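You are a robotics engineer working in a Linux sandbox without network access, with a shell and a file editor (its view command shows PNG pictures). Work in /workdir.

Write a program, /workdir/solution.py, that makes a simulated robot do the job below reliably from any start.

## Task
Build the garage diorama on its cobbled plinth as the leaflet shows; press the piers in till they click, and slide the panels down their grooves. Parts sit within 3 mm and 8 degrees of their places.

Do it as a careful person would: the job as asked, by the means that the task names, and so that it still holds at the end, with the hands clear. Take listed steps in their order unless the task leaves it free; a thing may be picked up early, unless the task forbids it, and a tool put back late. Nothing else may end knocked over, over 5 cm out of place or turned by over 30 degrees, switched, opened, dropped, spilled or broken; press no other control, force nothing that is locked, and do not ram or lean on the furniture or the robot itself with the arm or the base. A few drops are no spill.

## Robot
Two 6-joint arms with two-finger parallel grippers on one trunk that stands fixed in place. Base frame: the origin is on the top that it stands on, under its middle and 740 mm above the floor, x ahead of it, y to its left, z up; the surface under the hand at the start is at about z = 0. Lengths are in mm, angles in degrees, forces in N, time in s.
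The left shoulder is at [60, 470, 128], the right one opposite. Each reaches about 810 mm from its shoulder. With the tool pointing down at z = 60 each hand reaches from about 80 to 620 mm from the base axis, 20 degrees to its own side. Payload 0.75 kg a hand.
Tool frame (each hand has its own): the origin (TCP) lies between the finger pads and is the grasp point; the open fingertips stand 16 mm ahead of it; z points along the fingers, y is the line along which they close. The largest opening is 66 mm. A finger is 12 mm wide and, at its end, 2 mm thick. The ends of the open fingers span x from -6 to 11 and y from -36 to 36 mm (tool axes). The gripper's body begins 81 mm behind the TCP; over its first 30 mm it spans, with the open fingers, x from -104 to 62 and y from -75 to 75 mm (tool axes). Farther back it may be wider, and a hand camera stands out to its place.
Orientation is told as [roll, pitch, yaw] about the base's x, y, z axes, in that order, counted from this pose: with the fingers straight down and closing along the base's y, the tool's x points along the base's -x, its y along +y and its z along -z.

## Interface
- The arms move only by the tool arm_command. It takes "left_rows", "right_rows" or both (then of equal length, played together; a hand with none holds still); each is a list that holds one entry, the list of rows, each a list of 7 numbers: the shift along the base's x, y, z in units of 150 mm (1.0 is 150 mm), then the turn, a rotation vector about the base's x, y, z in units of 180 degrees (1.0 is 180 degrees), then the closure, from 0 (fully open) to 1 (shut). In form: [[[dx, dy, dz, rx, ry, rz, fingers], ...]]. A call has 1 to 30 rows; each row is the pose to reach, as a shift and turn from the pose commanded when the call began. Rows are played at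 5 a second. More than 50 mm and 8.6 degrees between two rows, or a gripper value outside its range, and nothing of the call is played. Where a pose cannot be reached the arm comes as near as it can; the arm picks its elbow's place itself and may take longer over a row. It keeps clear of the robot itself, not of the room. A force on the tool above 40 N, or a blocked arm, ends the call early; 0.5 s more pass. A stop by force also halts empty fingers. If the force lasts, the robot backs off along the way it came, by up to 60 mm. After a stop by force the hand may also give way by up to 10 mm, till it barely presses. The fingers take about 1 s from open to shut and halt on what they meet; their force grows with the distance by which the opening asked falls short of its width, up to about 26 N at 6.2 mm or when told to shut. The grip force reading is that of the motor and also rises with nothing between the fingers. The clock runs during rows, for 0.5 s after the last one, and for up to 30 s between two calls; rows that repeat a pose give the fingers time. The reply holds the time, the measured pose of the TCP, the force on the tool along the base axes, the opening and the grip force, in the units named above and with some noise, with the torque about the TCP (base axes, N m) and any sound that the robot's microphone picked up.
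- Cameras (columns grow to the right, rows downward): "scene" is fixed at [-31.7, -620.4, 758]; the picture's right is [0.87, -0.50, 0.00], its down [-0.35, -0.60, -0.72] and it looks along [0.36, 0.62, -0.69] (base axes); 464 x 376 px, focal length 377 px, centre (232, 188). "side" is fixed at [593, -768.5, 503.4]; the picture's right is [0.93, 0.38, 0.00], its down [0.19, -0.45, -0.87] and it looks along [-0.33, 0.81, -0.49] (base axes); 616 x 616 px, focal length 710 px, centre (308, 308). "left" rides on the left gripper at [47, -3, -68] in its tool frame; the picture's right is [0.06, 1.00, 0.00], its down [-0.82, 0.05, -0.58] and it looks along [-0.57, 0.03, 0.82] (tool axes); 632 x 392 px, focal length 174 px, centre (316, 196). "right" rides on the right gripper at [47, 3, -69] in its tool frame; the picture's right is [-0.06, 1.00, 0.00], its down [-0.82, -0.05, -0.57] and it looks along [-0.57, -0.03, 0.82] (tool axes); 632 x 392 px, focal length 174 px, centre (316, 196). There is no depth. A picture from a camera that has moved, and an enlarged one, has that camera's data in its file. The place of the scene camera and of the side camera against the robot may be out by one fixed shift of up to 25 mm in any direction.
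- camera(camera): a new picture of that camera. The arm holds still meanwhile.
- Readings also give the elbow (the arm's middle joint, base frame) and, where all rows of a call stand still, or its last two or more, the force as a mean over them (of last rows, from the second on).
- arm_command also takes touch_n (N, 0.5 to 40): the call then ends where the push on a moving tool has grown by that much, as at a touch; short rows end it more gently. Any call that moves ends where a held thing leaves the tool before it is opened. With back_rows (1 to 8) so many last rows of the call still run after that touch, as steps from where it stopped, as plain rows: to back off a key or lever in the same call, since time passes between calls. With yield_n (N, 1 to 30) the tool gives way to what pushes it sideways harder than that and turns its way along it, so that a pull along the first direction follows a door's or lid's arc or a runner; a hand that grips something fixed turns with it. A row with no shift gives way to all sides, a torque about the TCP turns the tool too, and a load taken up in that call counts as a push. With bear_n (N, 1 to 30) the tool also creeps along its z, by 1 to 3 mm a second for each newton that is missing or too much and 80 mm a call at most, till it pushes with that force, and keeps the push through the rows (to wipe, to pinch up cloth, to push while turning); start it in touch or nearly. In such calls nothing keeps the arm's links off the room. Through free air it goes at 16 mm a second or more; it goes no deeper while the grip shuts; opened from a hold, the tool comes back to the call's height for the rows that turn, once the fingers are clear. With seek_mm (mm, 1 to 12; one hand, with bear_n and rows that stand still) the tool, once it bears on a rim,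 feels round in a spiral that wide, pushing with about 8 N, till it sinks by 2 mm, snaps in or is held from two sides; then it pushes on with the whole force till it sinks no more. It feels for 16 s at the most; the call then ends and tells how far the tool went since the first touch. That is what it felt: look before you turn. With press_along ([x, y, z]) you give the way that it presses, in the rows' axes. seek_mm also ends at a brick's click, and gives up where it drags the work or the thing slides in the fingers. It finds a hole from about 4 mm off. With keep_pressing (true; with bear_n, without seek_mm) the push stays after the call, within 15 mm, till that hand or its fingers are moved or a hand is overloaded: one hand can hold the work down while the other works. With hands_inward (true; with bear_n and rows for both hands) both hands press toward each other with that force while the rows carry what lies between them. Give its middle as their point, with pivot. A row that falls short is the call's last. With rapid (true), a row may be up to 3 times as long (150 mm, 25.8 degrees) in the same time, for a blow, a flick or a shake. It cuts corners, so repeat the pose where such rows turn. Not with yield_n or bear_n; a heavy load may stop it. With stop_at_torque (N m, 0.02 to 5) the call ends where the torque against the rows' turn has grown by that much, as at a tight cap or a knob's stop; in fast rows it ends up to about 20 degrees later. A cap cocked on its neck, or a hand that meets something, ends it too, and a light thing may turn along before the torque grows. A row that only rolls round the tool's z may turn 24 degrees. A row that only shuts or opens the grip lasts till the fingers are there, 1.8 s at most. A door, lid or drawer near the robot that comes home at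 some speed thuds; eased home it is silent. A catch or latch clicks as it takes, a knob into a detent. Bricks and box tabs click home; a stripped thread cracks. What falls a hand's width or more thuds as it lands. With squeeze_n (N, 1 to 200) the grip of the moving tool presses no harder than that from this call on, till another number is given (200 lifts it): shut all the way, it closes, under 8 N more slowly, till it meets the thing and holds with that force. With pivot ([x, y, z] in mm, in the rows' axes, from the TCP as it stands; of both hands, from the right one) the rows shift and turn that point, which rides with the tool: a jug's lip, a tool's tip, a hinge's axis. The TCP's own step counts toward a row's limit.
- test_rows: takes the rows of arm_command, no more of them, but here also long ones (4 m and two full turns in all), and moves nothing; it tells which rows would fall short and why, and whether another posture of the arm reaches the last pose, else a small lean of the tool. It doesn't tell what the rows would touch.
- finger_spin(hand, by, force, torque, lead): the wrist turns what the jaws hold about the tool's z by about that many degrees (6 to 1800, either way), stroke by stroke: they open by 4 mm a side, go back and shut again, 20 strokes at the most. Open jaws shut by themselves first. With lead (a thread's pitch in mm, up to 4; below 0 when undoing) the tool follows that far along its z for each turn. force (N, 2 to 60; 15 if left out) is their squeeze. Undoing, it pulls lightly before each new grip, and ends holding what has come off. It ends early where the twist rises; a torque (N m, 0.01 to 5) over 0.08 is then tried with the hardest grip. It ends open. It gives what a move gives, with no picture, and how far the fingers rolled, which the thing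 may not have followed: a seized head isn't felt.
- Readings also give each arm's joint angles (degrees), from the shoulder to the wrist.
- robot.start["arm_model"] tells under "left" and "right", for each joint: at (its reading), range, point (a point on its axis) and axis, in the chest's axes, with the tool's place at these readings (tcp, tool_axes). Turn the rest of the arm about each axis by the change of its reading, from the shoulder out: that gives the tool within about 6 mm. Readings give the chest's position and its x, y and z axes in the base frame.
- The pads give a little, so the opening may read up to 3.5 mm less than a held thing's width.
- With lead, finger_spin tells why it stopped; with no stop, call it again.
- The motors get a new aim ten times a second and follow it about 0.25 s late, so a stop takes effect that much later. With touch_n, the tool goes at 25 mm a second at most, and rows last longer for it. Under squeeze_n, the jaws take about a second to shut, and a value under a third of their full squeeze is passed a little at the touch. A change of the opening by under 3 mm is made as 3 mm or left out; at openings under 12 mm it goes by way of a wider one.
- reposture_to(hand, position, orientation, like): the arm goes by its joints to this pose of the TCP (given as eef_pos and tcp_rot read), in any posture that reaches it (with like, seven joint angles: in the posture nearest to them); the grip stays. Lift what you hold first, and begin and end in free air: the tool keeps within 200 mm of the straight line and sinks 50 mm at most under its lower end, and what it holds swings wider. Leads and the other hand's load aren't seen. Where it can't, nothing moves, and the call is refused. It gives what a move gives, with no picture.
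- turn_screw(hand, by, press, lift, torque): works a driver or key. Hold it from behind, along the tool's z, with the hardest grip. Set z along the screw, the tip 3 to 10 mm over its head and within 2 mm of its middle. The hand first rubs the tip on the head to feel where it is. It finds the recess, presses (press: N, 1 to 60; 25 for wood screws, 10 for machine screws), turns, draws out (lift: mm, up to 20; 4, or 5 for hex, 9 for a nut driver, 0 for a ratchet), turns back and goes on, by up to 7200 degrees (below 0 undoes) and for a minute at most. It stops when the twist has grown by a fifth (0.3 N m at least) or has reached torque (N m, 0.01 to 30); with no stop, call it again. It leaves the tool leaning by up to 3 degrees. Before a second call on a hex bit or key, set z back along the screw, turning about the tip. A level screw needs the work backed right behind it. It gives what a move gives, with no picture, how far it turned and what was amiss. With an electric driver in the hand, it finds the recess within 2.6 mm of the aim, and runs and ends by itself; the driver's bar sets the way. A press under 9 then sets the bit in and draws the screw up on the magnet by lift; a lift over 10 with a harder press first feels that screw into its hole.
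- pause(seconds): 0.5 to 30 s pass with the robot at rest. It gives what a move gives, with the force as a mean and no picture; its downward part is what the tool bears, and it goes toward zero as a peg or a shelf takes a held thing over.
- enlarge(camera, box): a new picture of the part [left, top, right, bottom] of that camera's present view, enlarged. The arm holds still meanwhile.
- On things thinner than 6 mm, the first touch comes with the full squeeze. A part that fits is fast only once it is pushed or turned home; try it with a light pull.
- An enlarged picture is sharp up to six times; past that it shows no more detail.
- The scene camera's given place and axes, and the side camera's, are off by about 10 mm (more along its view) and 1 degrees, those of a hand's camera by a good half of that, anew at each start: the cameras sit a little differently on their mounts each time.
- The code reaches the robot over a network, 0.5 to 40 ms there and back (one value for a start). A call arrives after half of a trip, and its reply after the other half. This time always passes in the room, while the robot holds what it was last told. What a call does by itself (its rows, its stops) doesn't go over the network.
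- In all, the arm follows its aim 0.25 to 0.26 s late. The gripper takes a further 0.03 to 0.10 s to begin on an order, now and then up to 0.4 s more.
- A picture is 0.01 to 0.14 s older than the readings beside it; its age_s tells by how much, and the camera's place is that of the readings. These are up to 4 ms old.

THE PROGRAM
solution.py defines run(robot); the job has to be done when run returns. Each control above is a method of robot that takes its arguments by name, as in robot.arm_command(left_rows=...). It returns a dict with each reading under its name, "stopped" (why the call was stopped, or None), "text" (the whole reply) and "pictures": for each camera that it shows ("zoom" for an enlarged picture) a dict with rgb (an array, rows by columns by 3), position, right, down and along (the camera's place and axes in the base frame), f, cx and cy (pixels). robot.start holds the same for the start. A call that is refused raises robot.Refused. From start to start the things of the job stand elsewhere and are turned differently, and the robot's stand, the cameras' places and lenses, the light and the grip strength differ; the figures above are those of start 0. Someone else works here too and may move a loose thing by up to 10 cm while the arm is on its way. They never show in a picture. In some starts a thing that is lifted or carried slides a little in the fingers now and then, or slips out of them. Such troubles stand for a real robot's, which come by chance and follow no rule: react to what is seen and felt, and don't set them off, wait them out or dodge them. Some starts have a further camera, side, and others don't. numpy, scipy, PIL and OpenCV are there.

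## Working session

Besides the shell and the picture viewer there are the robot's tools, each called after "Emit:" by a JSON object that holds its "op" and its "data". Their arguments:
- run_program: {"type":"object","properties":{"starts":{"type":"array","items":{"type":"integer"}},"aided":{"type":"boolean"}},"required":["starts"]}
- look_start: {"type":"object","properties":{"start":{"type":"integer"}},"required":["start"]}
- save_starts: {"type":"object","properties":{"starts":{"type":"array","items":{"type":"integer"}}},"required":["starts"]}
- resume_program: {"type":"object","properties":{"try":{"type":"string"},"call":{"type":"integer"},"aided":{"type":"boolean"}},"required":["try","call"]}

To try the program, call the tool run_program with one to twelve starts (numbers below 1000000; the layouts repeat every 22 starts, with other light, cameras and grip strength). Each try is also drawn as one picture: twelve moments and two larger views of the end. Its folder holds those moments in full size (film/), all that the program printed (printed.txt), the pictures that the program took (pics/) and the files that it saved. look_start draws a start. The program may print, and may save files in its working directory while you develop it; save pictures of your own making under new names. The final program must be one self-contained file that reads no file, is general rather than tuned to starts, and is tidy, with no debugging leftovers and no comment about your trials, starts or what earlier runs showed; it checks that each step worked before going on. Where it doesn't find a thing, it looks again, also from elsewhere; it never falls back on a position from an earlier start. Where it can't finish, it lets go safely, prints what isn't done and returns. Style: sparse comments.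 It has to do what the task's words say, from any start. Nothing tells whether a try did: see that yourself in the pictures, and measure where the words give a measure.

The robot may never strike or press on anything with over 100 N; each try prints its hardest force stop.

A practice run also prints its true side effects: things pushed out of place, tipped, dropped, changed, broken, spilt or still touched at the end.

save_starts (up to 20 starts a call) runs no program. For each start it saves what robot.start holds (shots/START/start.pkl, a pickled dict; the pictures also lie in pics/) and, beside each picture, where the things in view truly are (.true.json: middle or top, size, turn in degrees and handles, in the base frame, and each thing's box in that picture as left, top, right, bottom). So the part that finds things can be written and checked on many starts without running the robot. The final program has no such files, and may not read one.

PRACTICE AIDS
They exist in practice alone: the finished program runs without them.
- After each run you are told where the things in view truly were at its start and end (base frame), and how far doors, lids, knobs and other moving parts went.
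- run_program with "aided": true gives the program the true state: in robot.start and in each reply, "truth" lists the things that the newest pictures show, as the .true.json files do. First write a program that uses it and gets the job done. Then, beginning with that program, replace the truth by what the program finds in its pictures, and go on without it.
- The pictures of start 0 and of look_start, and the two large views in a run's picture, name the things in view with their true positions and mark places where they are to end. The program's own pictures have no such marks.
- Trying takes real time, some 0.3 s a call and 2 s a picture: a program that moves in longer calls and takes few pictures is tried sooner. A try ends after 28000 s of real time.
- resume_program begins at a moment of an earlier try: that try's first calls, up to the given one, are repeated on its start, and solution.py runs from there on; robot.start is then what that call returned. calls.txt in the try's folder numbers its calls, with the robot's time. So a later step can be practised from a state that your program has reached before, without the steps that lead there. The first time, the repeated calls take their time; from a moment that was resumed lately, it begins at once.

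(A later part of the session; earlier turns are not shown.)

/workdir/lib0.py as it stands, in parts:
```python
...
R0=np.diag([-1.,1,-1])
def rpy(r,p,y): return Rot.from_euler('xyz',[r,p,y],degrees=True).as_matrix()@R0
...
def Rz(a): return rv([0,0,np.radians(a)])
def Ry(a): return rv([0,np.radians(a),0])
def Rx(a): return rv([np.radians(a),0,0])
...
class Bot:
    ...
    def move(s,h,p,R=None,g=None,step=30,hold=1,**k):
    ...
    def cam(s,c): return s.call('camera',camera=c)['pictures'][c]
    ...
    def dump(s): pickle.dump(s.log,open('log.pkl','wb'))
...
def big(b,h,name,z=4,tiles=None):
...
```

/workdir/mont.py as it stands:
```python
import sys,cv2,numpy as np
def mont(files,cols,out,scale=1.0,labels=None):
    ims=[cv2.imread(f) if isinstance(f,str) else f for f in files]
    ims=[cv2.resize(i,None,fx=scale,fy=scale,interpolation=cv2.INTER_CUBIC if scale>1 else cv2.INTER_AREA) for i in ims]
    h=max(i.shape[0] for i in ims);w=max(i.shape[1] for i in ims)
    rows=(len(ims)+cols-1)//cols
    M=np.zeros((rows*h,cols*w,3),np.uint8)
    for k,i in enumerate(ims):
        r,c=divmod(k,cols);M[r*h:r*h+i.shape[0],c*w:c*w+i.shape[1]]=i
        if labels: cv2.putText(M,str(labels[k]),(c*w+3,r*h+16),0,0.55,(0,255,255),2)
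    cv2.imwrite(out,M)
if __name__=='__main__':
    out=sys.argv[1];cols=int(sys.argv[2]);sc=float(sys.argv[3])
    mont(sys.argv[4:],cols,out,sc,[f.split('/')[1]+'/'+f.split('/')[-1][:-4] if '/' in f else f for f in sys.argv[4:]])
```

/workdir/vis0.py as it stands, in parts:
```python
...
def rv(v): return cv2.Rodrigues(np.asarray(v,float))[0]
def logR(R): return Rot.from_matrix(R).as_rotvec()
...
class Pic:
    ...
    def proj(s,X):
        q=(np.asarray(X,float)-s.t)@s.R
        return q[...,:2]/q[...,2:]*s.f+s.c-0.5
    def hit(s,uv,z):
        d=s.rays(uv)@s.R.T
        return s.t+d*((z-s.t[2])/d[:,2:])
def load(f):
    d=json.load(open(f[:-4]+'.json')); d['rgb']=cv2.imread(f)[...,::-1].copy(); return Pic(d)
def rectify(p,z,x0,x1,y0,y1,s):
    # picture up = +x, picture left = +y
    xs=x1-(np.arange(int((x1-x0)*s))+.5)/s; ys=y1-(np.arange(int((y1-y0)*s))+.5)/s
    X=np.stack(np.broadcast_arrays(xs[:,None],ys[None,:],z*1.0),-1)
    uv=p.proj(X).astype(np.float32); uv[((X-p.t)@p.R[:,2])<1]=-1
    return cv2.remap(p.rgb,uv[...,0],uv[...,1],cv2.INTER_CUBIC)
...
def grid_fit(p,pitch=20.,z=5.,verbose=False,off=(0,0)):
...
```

Emit:
{"op": "run_program", "data": {"starts": [2]}}

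```text
start 2: the program ran to its end; ended at 68 s after 213 calls; force stops 0; side effects: none; picture: runs/006_start2/film.png
truly, at the start (base frame, mm): long window panel middle [475.0, 370.0, 39.0], turned -90.0 degrees; garage door panel middle [400.0, 370.0, 39.0], turned -90.0 degrees; short window panel middle [475.0, 243.0, 39.0], turned -90.0 degrees; short window panel middle [400.0, 243.0, 39.0], turned -90.0 degrees; low yard panel middle [315.0, 370.0, 23.0], turned -90.0 degrees; low yard panel middle [315.0, 250.0, 23.0], turned -90.0 degrees; slate roof middle [440.0, -290.0, 28.0], turned -90.0 degrees; brick chimney middle [444.0, -387.0, 22.0], turned -87.0 degrees; petrol dispenser middle [325.0, -275.0, 36.0], turned -90.0 degrees; street lantern post middle [325.0, -345.0, 58.0], turned -90.0 degrees; blue oil drum middle [210.0, -357.0, 18.0], turned 131.0 degrees; blue oil drum middle [283.0, -187.0, 18.0], turned -85.0 degrees; tall brick pier middle [243.0, 155.0, 43.0], turned -90.0 degrees; tall brick pier middle [243.0, 99.0, 43.0], turned -90.0 degrees; tall brick pier middle [243.0, 43.0, 43.0], turned -90.0 degrees; tall brick pier middle [243.0, -13.0, 43.0], turned -90.0 degrees
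truly, at the end (base frame, mm): long window panel middle [475.0, 370.0, 39.0], turned -90.0 degrees; garage door panel middle [400.0, 370.0, 39.0], turned -90.0 degrees; short window panel middle [475.0, 243.0, 39.0], turned -90.0 degrees; short window panel middle [400.0, 243.0, 39.0], turned -90.0 degrees; low yard panel middle [315.0, 370.0, 23.0], turned -90.0 degrees; low yard panel middle [315.0, 250.0, 23.0], turned -90.0 degrees; slate roof middle [440.0, -290.0, 28.0], turned -90.0 degrees; brick chimney middle [444.0, -387.0, 22.0], turned -87.0 degrees; petrol dispenser middle [325.0, -275.0, 36.0], turned -90.0 degrees; street lantern post middle [325.0, -345.0, 58.0], turned -90.0 degrees; blue oil drum middle [210.0, -357.0, 18.0], turned 131.0 degrees; blue oil drum middle [283.0, -187.0, 18.0], turned -85.0 degrees; tall brick pier middle [243.0, 155.0, 43.0], turned -90.0 degrees; tall brick pier middle [243.0, 99.0, 43.0], turned -90.0 degrees; tall brick pier middle [243.0, 43.0, 43.0], turned -90.0 degrees; tall brick pier middle [243.0, -13.0, 43.0], turned -90.0 degrees
0 0 694.0 1264.0 784.0 [368.4 367.  307.1] [ 0.3411  0.0339 -0.9394]
0 1 694.0 1264.0 784.0 [368.4 367.  307.1] [ 0.3411  0.0339 -0.9394]
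0 2 694.0 1264.0 784.0 [368.4 367.  307.1] [ 0.3411  0.0339 -0.9394]
0 3 694.0 1264.0 784.0 [368.4 367.  307.1] [ 0.3411  0.0339 -0.9394]
1 0 694.0 1264.0 784.0 [368.4 367.  307.1] [ 0.3411  0.0339 -0.9394]
1 1 694.0 1264.0 784.0 [368.4 367.  307.1] [ 0.3411  0.0339 -0.9394]
1 2 694.0 1264.0 784.0 [368.4 367.  307.1] [ 0.3411  0.0339 -0.9394]
1 3 694.0 1264.0 784.0 [368.4 367.  307.1] [ 0.3411  0.0339 -0.9394]
2 0 694.0 1264.0 784.0 [368.4 367.  307.1] [ 0.3411  0.0339 -0.9394]
2 1 694.0 1264.0 784.0 [368.4 367.  307.1] [ 0.3411  0.0339 -0.9394]
2 2 694.0 1264.0 784.0 [368.4 367.  307.1] [ 0.3411  0.0339 -0.9394]
2 3 694.0 1264.0 784.0 [368.4 367.  307.1] [ 0.3411  0.0339 -0.9394]
```

```bash
cd /workdir; cat > t2.py <<'E'
from vis0 import *
from mont import mont
import matplotlib
E
python3 -c "import matplotlib; print(matplotlib.__version__)"; python3 -c "import numba" ; which gcc g++ cc; cat > t2.py <<'E'
from vis0 import *
from mont import mont
def half(p,k=2):
    q=Pic.__new__(Pic); q.__dict__=dict(p.__dict__); q.rgb=cv2.resize(p.rgb,None,fx=1/k,fy=1/k,interpolation=cv2.INTER_AREA); q.f=p.f/k;q.c=p.c/k; return q
for f in sorted(glob.glob('runs/006_start2/m*.png')):
    p=half(load(f)); o=grid_fit(p)
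    print(f[-7:],o['n'],round(o['inl'],2),round(o['rms'],2),p.t0,(p.t-p.t0).round(1),np.degrees(logR(p.R@p.R0.T)).round(2))
    if f[-7:-4] in('m00','m10'):
        P=load(f);P.R,P.t=p.R,p.t
        y0=130 if f[-7:-4]=='m00' else -450
        im=rectify(P,5,150,510,y0,y0+330,2.8)[...,::-1].copy(); cv2.imwrite('v/%s.png'%f[-7:-4],im)
mont(['v/m00.png','v/m10.png'],2,'v/a.png')
E
python3 t2.py
```

```text
m00.png 7728 0.91 0.16 [368.4 367.  307.1] [-24.   -5.4   3.2] [-2.55  1.51 -0.72]
m01.png 8801 0.91 0.17 [281.  297.2 194.4] [-4.5 -7.7  3.5] [-1.59  2.25  0.53]
m02.png 7224 0.89 0.16 [325.  359.8 203.3] [ 2.5 26.4  0.7] [-2.24  0.86  0.42]
m03.png 12195 0.91 0.16 [370.4 128.1 274.6] [-22.   -2.5   5. ] [-1.73  2.62 -1.22]
m04.png 5435 0.27 0.2 [378.2 149.3 184.4] [-0.6 -1.9  1.2] [ 1.81  0.83 -0.18]
m05.png 11943 0.92 0.16 [281.2  58.9 185.3] [-2.7 -5.2  5. ] [-0.72  3.16 -0.02]
m06.png 9212 0.94 0.15 [201.   75.7 187.2] [-3.4 -6.2  5.5] [-0.34  3.22  0.26]
m07.png 5117 0.85 0.16 [166.3 221.3 125.2] [ 0.7 -9.4  2.3] [-0.27  1.83  1.15]
m08.png 5050 0.76 0.19 [ 389.4 -288.8  197.2] [-13.8 -12.1   1. ] [ 1.43  1.43 -2.12]
m09.png 6529 0.82 0.14 [ 428.8 -377.4  203. ] [11.6 -8.3 -1.6] [ 2.34  1.28 -2.15]
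m10.png 9278 0.87 0.14 [ 233.1 -286.2  218.7] [-15.3 -11.9   1.6] [ 1.18  1.46 -2.19]
m11.png 6908 0.84 0.13 [ 181.6 -268.3  132.5] [  4.9 -11.    1.7] [ 0.73  1.45 -2.77]
m12.png 7784 0.82 0.16 [ 181.5 -100.1  196.6] [-14.1   6.9   3.2] [ 0.37  1.91 -2.19]
m13.png 5186 0.23 0.25 [ 376.2 -110.4  195. ] [8.7 1.5 1.4] [-1.71  1.07 -1.59]
m14.png 8265 0.3 0.29 [356.5 -77.3 250.4] [3.7 5.7 0.8] [ 1.06  1.29 -1.27]Traceback (most recent call last):
  File "<string>", line 1, in <module>
    import matplotlib; print(matplotlib.__version__)
    ^^^^^^^^^^^^^^^^^
ModuleNotFoundError: No module named 'matplotlib'
Traceback (most recent call last):
  File "<string>", line 1, in <module>
    import numba
ModuleNotFoundError: No module named 'numba'
which: no gcc in (/usr/local/sbin:/usr/local/bin:/usr/sbin:/usr/bin:/sbin:/bin)
which: no g++ in (/usr/local/sbin:/usr/local/bin:/usr/sbin:/usr/bin:/sbin:/bin)
which: no cc in (/usr/local/sbin:/usr/local/bin:/usr/sbin:/usr/bin:/sbin:/bin)
```

View /workdir/v/a.png

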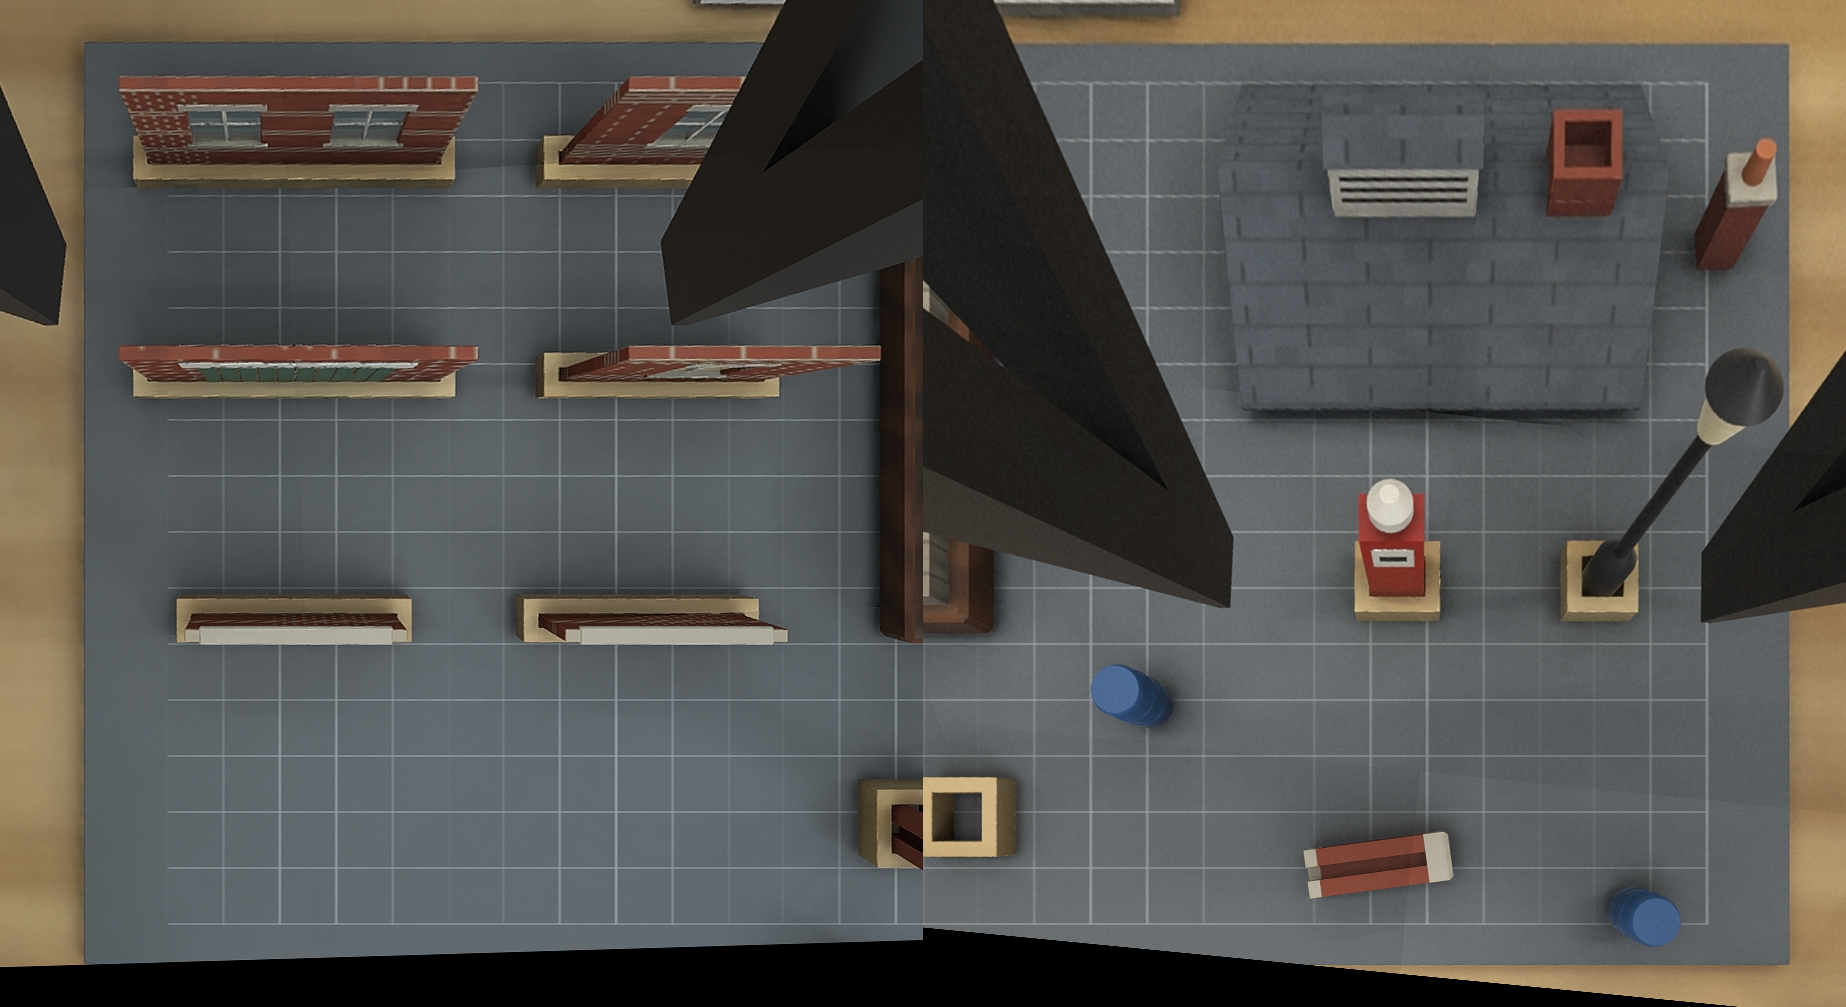

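```bash
cd /workdir; cat >> vis0.py <<'E'
def half(p,k=2):
    q=Pic.__new__(Pic); q.__dict__=dict(p.__dict__); q.rgb=cv2.resize(p.rgb,None,fx=1/k,fy=1/k,interpolation=cv2.INTER_AREA); q.f=p.f/k;q.c=p.c/k; return q
def ticks(im,x0,x1,y0,y1,s,d=20):
    im=im[...,::-1].copy()
    for x in range(int(np.ceil(x0/d))*d,int(x1),d):
        v=int((x1-x)*s); cv2.line(im,(0,v),(8,v),(0,255,255),1); cv2.putText(im,str(x),(10,v+4),0,.4,(0,255,255),1)
    for y in range(int(np.ceil(y0/d))*d,int(y1),d):
        u=int((y1-y)*s); cv2.line(im,(u,0),(u,8),(0,255,255),1); cv2.putText(im,str(y),(u-12,20),0,.4,(0,255,255),1)
    return im
E
cat > t3.py <<'E'
from vis0 import *
from mont import mont
poses={}
for i,f in enumerate(sorted(glob.glob('runs/006_start2/m*.png'))):
    p=half(load(f))
    left=i<8
    p.t=p.t+([0,10,3] if left else [10,3,1]); p.R=rv(np.radians([-1.2,2.3,0] if left else [1.2,1.5,-2.1]))@p.R
    if i==2: p.t+=[5,10,0]
    # hide the plinth and the roof
    H,W=p.rgb.shape[:2]; uv=np.stack(np.meshgrid(np.arange(W),np.arange(H)),-1).reshape(-1,2); X=p.hit(uv,25).reshape(H,W,3)
    m=(X[...,0]>295)&(X[...,1]<175)&(X[...,1]>-145); p.rgb[m]=(200,0,0)
    o=grid_fit(p,off=(5,15)); poses[i]=(p.R,p.t)
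    print(f[-7:],o['n'],round(o['inl'],2),round(o['rms'],2),p.t0,(p.t-p.t0).round(1),np.degrees(logR(p.R@p.R0.T)).round(2))
pickle.dump(poses,open('poses6.pkl','wb'))
ims=[]
for i in (3,14):
    P=load('runs/006_start2/m%02d.png'%i);P.R,P.t=poses[i]
    a=(290,530,-140,180,2.9); ims.append(ticks(rectify(P,25,*a),*a))
mont(ims,2,'v/a.png')
E
python3 t3.py
```

```text
m00.png 6886 0.92 0.16 [368.4 367.  307.1] [-19.1   9.6   3.2] [-2.54  1.5  -0.72]
m01.png 8338 0.91 0.16 [281.  297.2 194.4] [-19.6   7.3   3.5] [-1.58  2.23  0.53]
m02.png 7041 0.89 0.14 [325.  359.8 203.3] [ 7.6 41.6  0.6] [-2.3   0.87  0.42]
m03.png 10271 0.93 0.16 [370.4 128.1 274.6] [-17.   12.7   5. ] [-1.74  2.62 -1.22]
m04.png 4004 0.5 0.25 [378.2 149.3 184.4] [ 9.2 13.2 -1.5] [ 1.89  2.13 -0.05]
m05.png 9965 0.94 0.15 [281.2  58.9 185.3] [2.3 9.9 5. ] [-0.72  3.16 -0.02]
m06.png 8646 0.94 0.14 [201.   75.7 187.2] [1.6 8.8 5.5] [-0.34  3.21  0.26]
m07.png 5117 0.85 0.16 [166.3 221.3 125.2] [5.7 5.6 2.3] [-0.28  1.82  1.15]
m08.png 4726 0.77 0.15 [ 389.4 -288.8  197.2] [-9.7  2.8  1. ] [ 1.45  1.18 -2.13]
m09.png 6193 0.82 0.13 [ 428.8 -377.4  203. ] [ 16.7 -13.4  -1.6] [ 2.36  1.29 -2.16]
m10.png 8683 0.89 0.14 [ 233.1 -286.2  218.7] [-10.3   3.1   1.6] [ 1.17  1.46 -2.19]
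m11.png 6908 0.84 0.13 [ 181.6 -268.3  132.5] [9.9 4.  1.7] [ 0.73  1.45 -2.77]
m12.png 7138 0.88 0.14 [ 181.5 -100.1  196.6] [10.6  1.9  3.1] [ 0.39  1.82 -2.18]
m13.png 2212 0.21 0.29 [ 376.2 -110.4  195. ] [13.6 -1.2  0.3] [-2.22  1.2  -1.49]
m14.png 6413 0.21 0.33 [356.5 -77.3 250.4] [11.8 -2.4  6. ] [ 2.05  1.66 -1.89]
```

View /workdir/v/a.png

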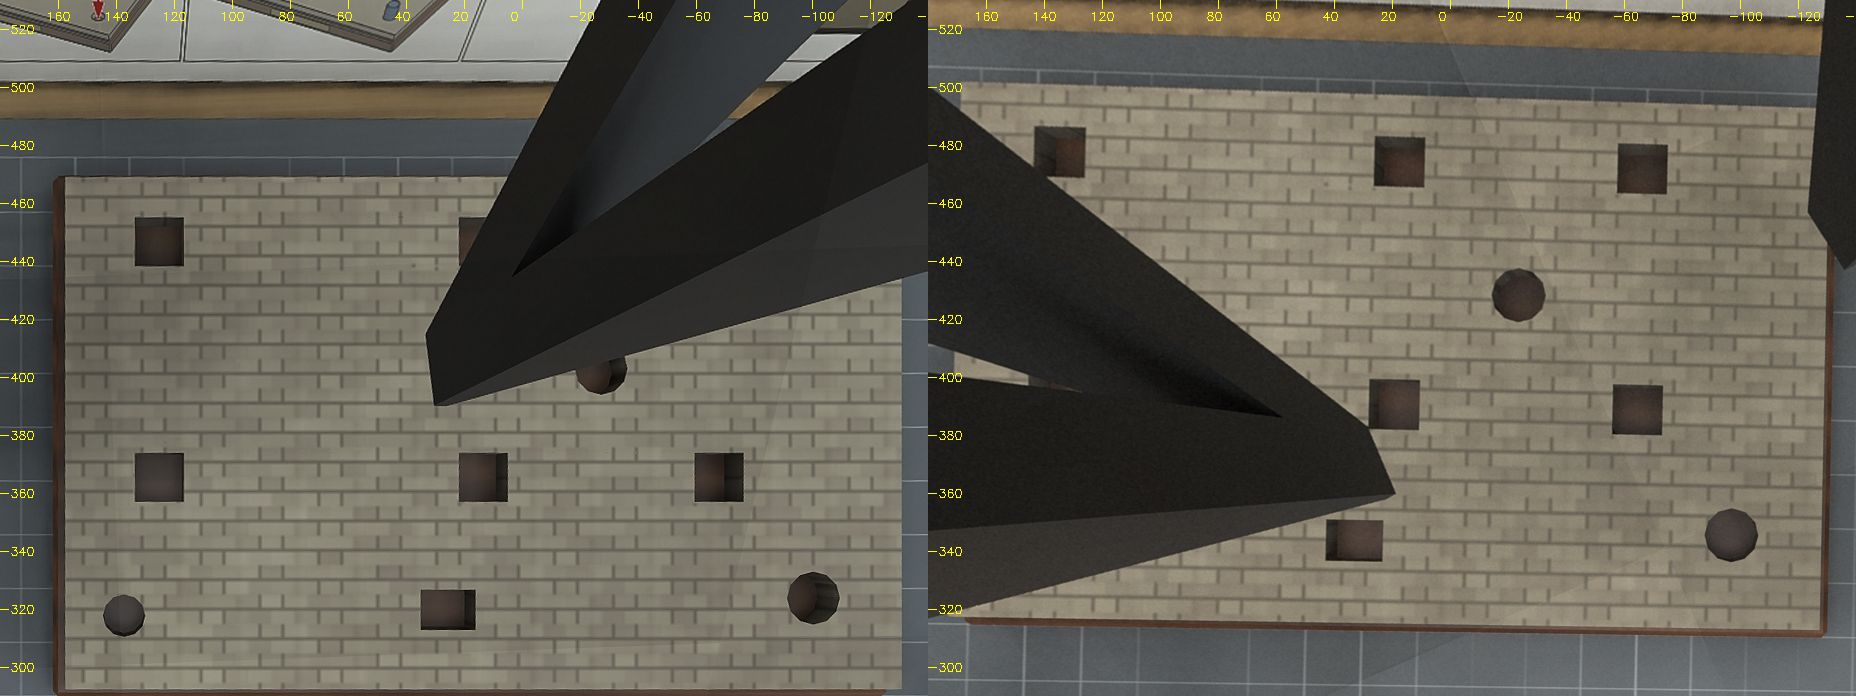

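```bash
cd /workdir; cat > t4.py <<'E'
from vis0 import *
from mont import mont
poses=pickle.load(open('poses6.pkl','rb'))
ims=[]
def crop(i,X,w,h,s=1):
    P=load('runs/006_start2/m%02d.png'%i);P.R,P.t=poses[i]
    u,v=P.proj(np.array(X)).astype(int); u=max(u,w//2); v=max(v,h//2)
    ims.append(cv2.resize(P.rgb[v-h//2:v+h//2,u-w//2:u+w//2,::-1],None,fx=s,fy=s,interpolation=cv2.INTER_CUBIC))
crop(11,[226,-268,12],300,230,2)
crop(7,[178,150,8],300,230,2)
crop(6,[243,99,60],300,230,2)
crop(11,[325,-275,30],300,230,2)
crop(11,[325,-345,60],600,460,1)
crop(8,[440,-300,40],600,460,1)
crop(9,[440,-300,40],600,460,1)
crop(2,[315,370,30],600,460,1)
crop(2,[400,300,50],600,460,1)
mont(ims,3,'v/a.png')
E
python3 t4.py
```

```text
(no output)
```

View /workdir/v/a.png

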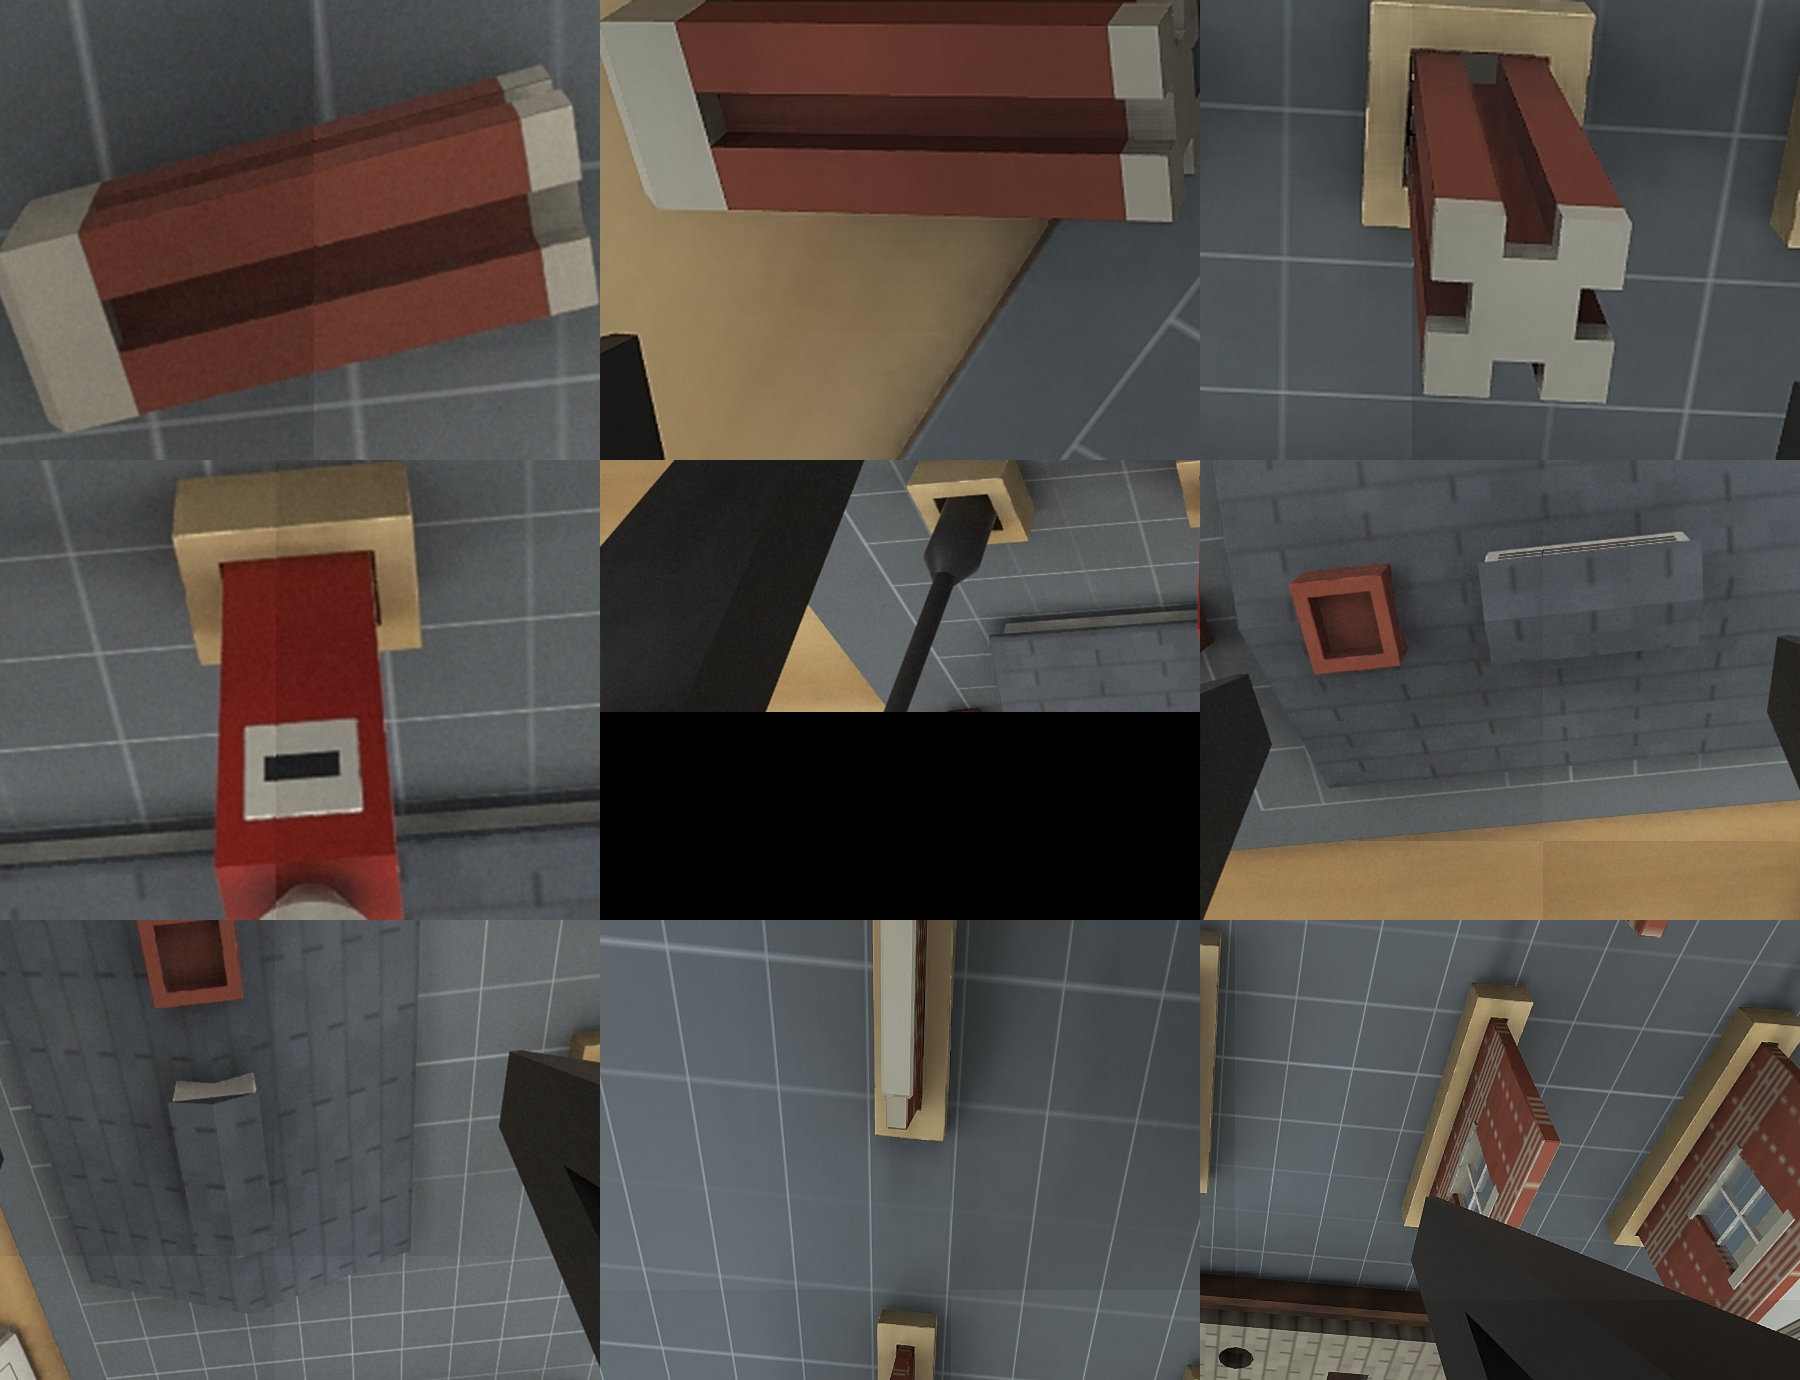

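```bash
cd /workdir
cat > e3.py <<'E'
def run(robot):
    b=Bot(robot); k=[0]; rng=np.random.default_rng(1)
    b.move('right',[330,-400,260],rpy(0,0,0))
    for h,s in(('left',1),('right',-1)):
        n=0
        while n<45:
            p=np.array([rng.uniform(200,440),s*rng.uniform(-40,400),rng.uniform(150,250)])
            R=Rx(rng.uniform(-30,30))@Ry(rng.uniform(-30,30))@Rz(-s*rng.uniform(-90,190))@R0
            w=p-200*R[:,2]-[60,470*s,128]
            if not 260<np.linalg.norm(w)<585: continue
            if np.array([np.hypot(*w[:2])])<200: continue
            q1=np.arctan2(w[1],w[0]); a=np.arctan2(np.hypot(*w[:2]),w[2])+np.arccos((np.linalg.norm(w)**2+300**2-305.9**2)/(2*300*np.linalg.norm(w)))
            f=np.array([np.sin(a)*np.cos(q1),np.sin(a)*np.sin(q1),np.cos(a)])
            if not 25<np.degrees(np.arccos(f@R[:,2]))<115: continue
            yaw0=np.degrees(np.arctan2(-b.cmd[h][1][1,0],-b.cmd[h][1][0,0]));yaw1=np.degrees(np.arctan2(-R[1,0],-R[0,0]))
            un=lambda y:((-s*y+110)%360)-110
            if abs(un(yaw0)-un(yaw1))>150: continue
            n+=1
            b.move(h,p,R); big(b,h,'c%03d'%k[0],2); k[0]+=1
        p=np.array([350,s*110.,130]); b.move(h,p+[0,0,60],rpy(0,0,-s*40)); b.move(h,p,rpy(0,0,0))
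        for ax in range(3):
            for d in list(range(1,9))+list(range(7,-9,-1))+list(range(-7,1)):
                if h=='right' and ax: continue
                b.move(h,p+np.eye(3)[ax]*d*1.5,hold=0)
                if d%2==0: b.cam(h)
        b.move(h,[330,400*s,260],rpy(0,0,0))
    b.dump()
E
cat lib0.py e3.py > solution.py
```

```text
(no output)
```

Emit:
{"op": "run_program", "data": {"starts": [2,9]}}

```text
start 2: the program ran to its end; ended at 367 s after 649 calls; force stops 0; side effects: none; picture: runs/007_start2/film.png
truly, at the start (base frame, mm): long window panel middle [475.0, 370.0, 39.0], turned -90.0 degrees; garage door panel middle [400.0, 370.0, 39.0], turned -90.0 degrees; short window panel middle [475.0, 243.0, 39.0], turned -90.0 degrees; short window panel middle [400.0, 243.0, 39.0], turned -90.0 degrees; low yard panel middle [315.0, 370.0, 23.0], turned -90.0 degrees; low yard panel middle [315.0, 250.0, 23.0], turned -90.0 degrees; slate roof middle [440.0, -290.0, 28.0], turned -90.0 degrees; brick chimney middle [444.0, -387.0, 22.0], turned -87.0 degrees; petrol dispenser middle [325.0, -275.0, 36.0], turned -90.0 degrees; street lantern post middle [325.0, -345.0, 58.0], turned -90.0 degrees; blue oil drum middle [210.0, -357.0, 18.0], turned 131.0 degrees; blue oil drum middle [283.0, -187.0, 18.0], turned -85.0 degrees; tall brick pier middle [243.0, 155.0, 43.0], turned -90.0 degrees; tall brick pier middle [243.0, 99.0, 43.0], turned -90.0 degrees; tall brick pier middle [243.0, 43.0, 43.0], turned -90.0 degrees; tall brick pier middle [243.0, -13.0, 43.0], turned -90.0 degrees
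truly, at the end (base frame, mm): long window panel middle [475.0, 370.0, 39.0], turned -90.0 degrees; garage door panel middle [400.0, 370.0, 39.0], turned -90.0 degrees; short window panel middle [475.0, 243.0, 39.0], turned -90.0 degrees; short window panel middle [400.0, 243.0, 39.0], turned -90.0 degrees; low yard panel middle [315.0, 370.0, 23.0], turned -90.0 degrees; low yard panel middle [315.0, 250.0, 23.0], turned -90.0 degrees; slate roof middle [440.0, -290.0, 28.0], turned -90.0 degrees; brick chimney middle [444.0, -387.0, 22.0], turned -87.0 degrees; petrol dispenser middle [325.0, -275.0, 36.0], turned -90.0 degrees; street lantern post middle [325.0, -345.0, 58.0], turned -90.0 degrees; blue oil drum middle [210.0, -357.0, 18.0], turned 131.0 degrees; blue oil drum middle [283.0, -187.0, 18.0], turned -85.0 degrees; tall brick pier middle [243.0, 155.0, 43.0], turned -90.0 degrees; tall brick pier middle [243.0, 99.0, 43.0], turned -90.0 degrees; tall brick pier middle [243.0, 43.0, 43.0], turned -90.0 degrees; tall brick pier middle [243.0, -13.0, 43.0], turned -90.0 degrees

start 9: the program ran to its end; ended at 369 s after 649 calls; force stops 0; side effects: none; picture: runs/007_start9/film.png
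truly, at the start (base frame, mm): long window panel middle [475.0, 370.0, 39.0], turned -90.0 degrees; garage door panel middle [400.0, 370.0, 39.0], turned -90.0 degrees; short window panel middle [475.0, 243.0, 39.0], turned -90.0 degrees; short window panel middle [400.0, 243.0, 39.0], turned -90.0 degrees; low yard panel middle [315.0, 370.0, 23.0], turned -90.0 degrees; low yard panel middle [315.0, 250.0, 23.0], turned -90.0 degrees; slate roof middle [458.0, -369.0, 28.0], turned -84.0 degrees; brick chimney middle [337.0, -376.0, 22.0], turned -32.0 degrees; petrol dispenser middle [325.0, -275.0, 36.0], turned -90.0 degrees; street lantern post middle [325.0, -345.0, 58.0], turned -90.0 degrees; blue oil drum middle [282.0, -231.0, 18.0], turned -64.0 degrees; blue oil drum middle [293.0, -285.0, 18.0], turned 99.0 degrees; tall brick pier middle [243.0, 155.0, 43.0], turned -90.0 degrees; tall brick pier middle [243.0, 99.0, 43.0], turned -90.0 degrees; tall brick pier middle [243.0, 43.0, 43.0], turned -90.0 degrees; tall brick pier middle [243.0, -13.0, 43.0], turned -90.0 degrees
truly, at the end (base frame, mm): long window panel middle [475.0, 370.0, 39.0], turned -90.0 degrees; garage door panel middle [400.0, 370.0, 39.0], turned -90.0 degrees; short window panel middle [475.0, 243.0, 39.0], turned -90.0 degrees; short window panel middle [400.0, 243.0, 39.0], turned -90.0 degrees; low yard panel middle [315.0, 370.0, 23.0], turned -90.0 degrees; low yard panel middle [315.0, 250.0, 23.0], turned -90.0 degrees; slate roof middle [458.0, -369.0, 28.0], turned -84.0 degrees; brick chimney middle [337.0, -376.0, 22.0], turned -32.0 degrees; petrol dispenser middle [325.0, -275.0, 36.0], turned -90.0 degrees; street lantern post middle [325.0, -345.0,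 58.0], turned -90.0 degrees; blue oil drum middle [282.0, -231.0, 18.0], turned -64.0 degrees; blue oil drum middle [293.0, -285.0, 18.0], turned 99.0 degrees; tall brick pier middle [243.0, 155.0, 43.0], turned -90.0 degrees; tall brick pier middle [243.0, 99.0, 43.0], turned -90.0 degrees; tall brick pier middle [243.0, 43.0, 43.0], turned -90.0 degrees; tall brick pier middle [243.0, -13.0, 43.0], turned -90.0 degrees
```

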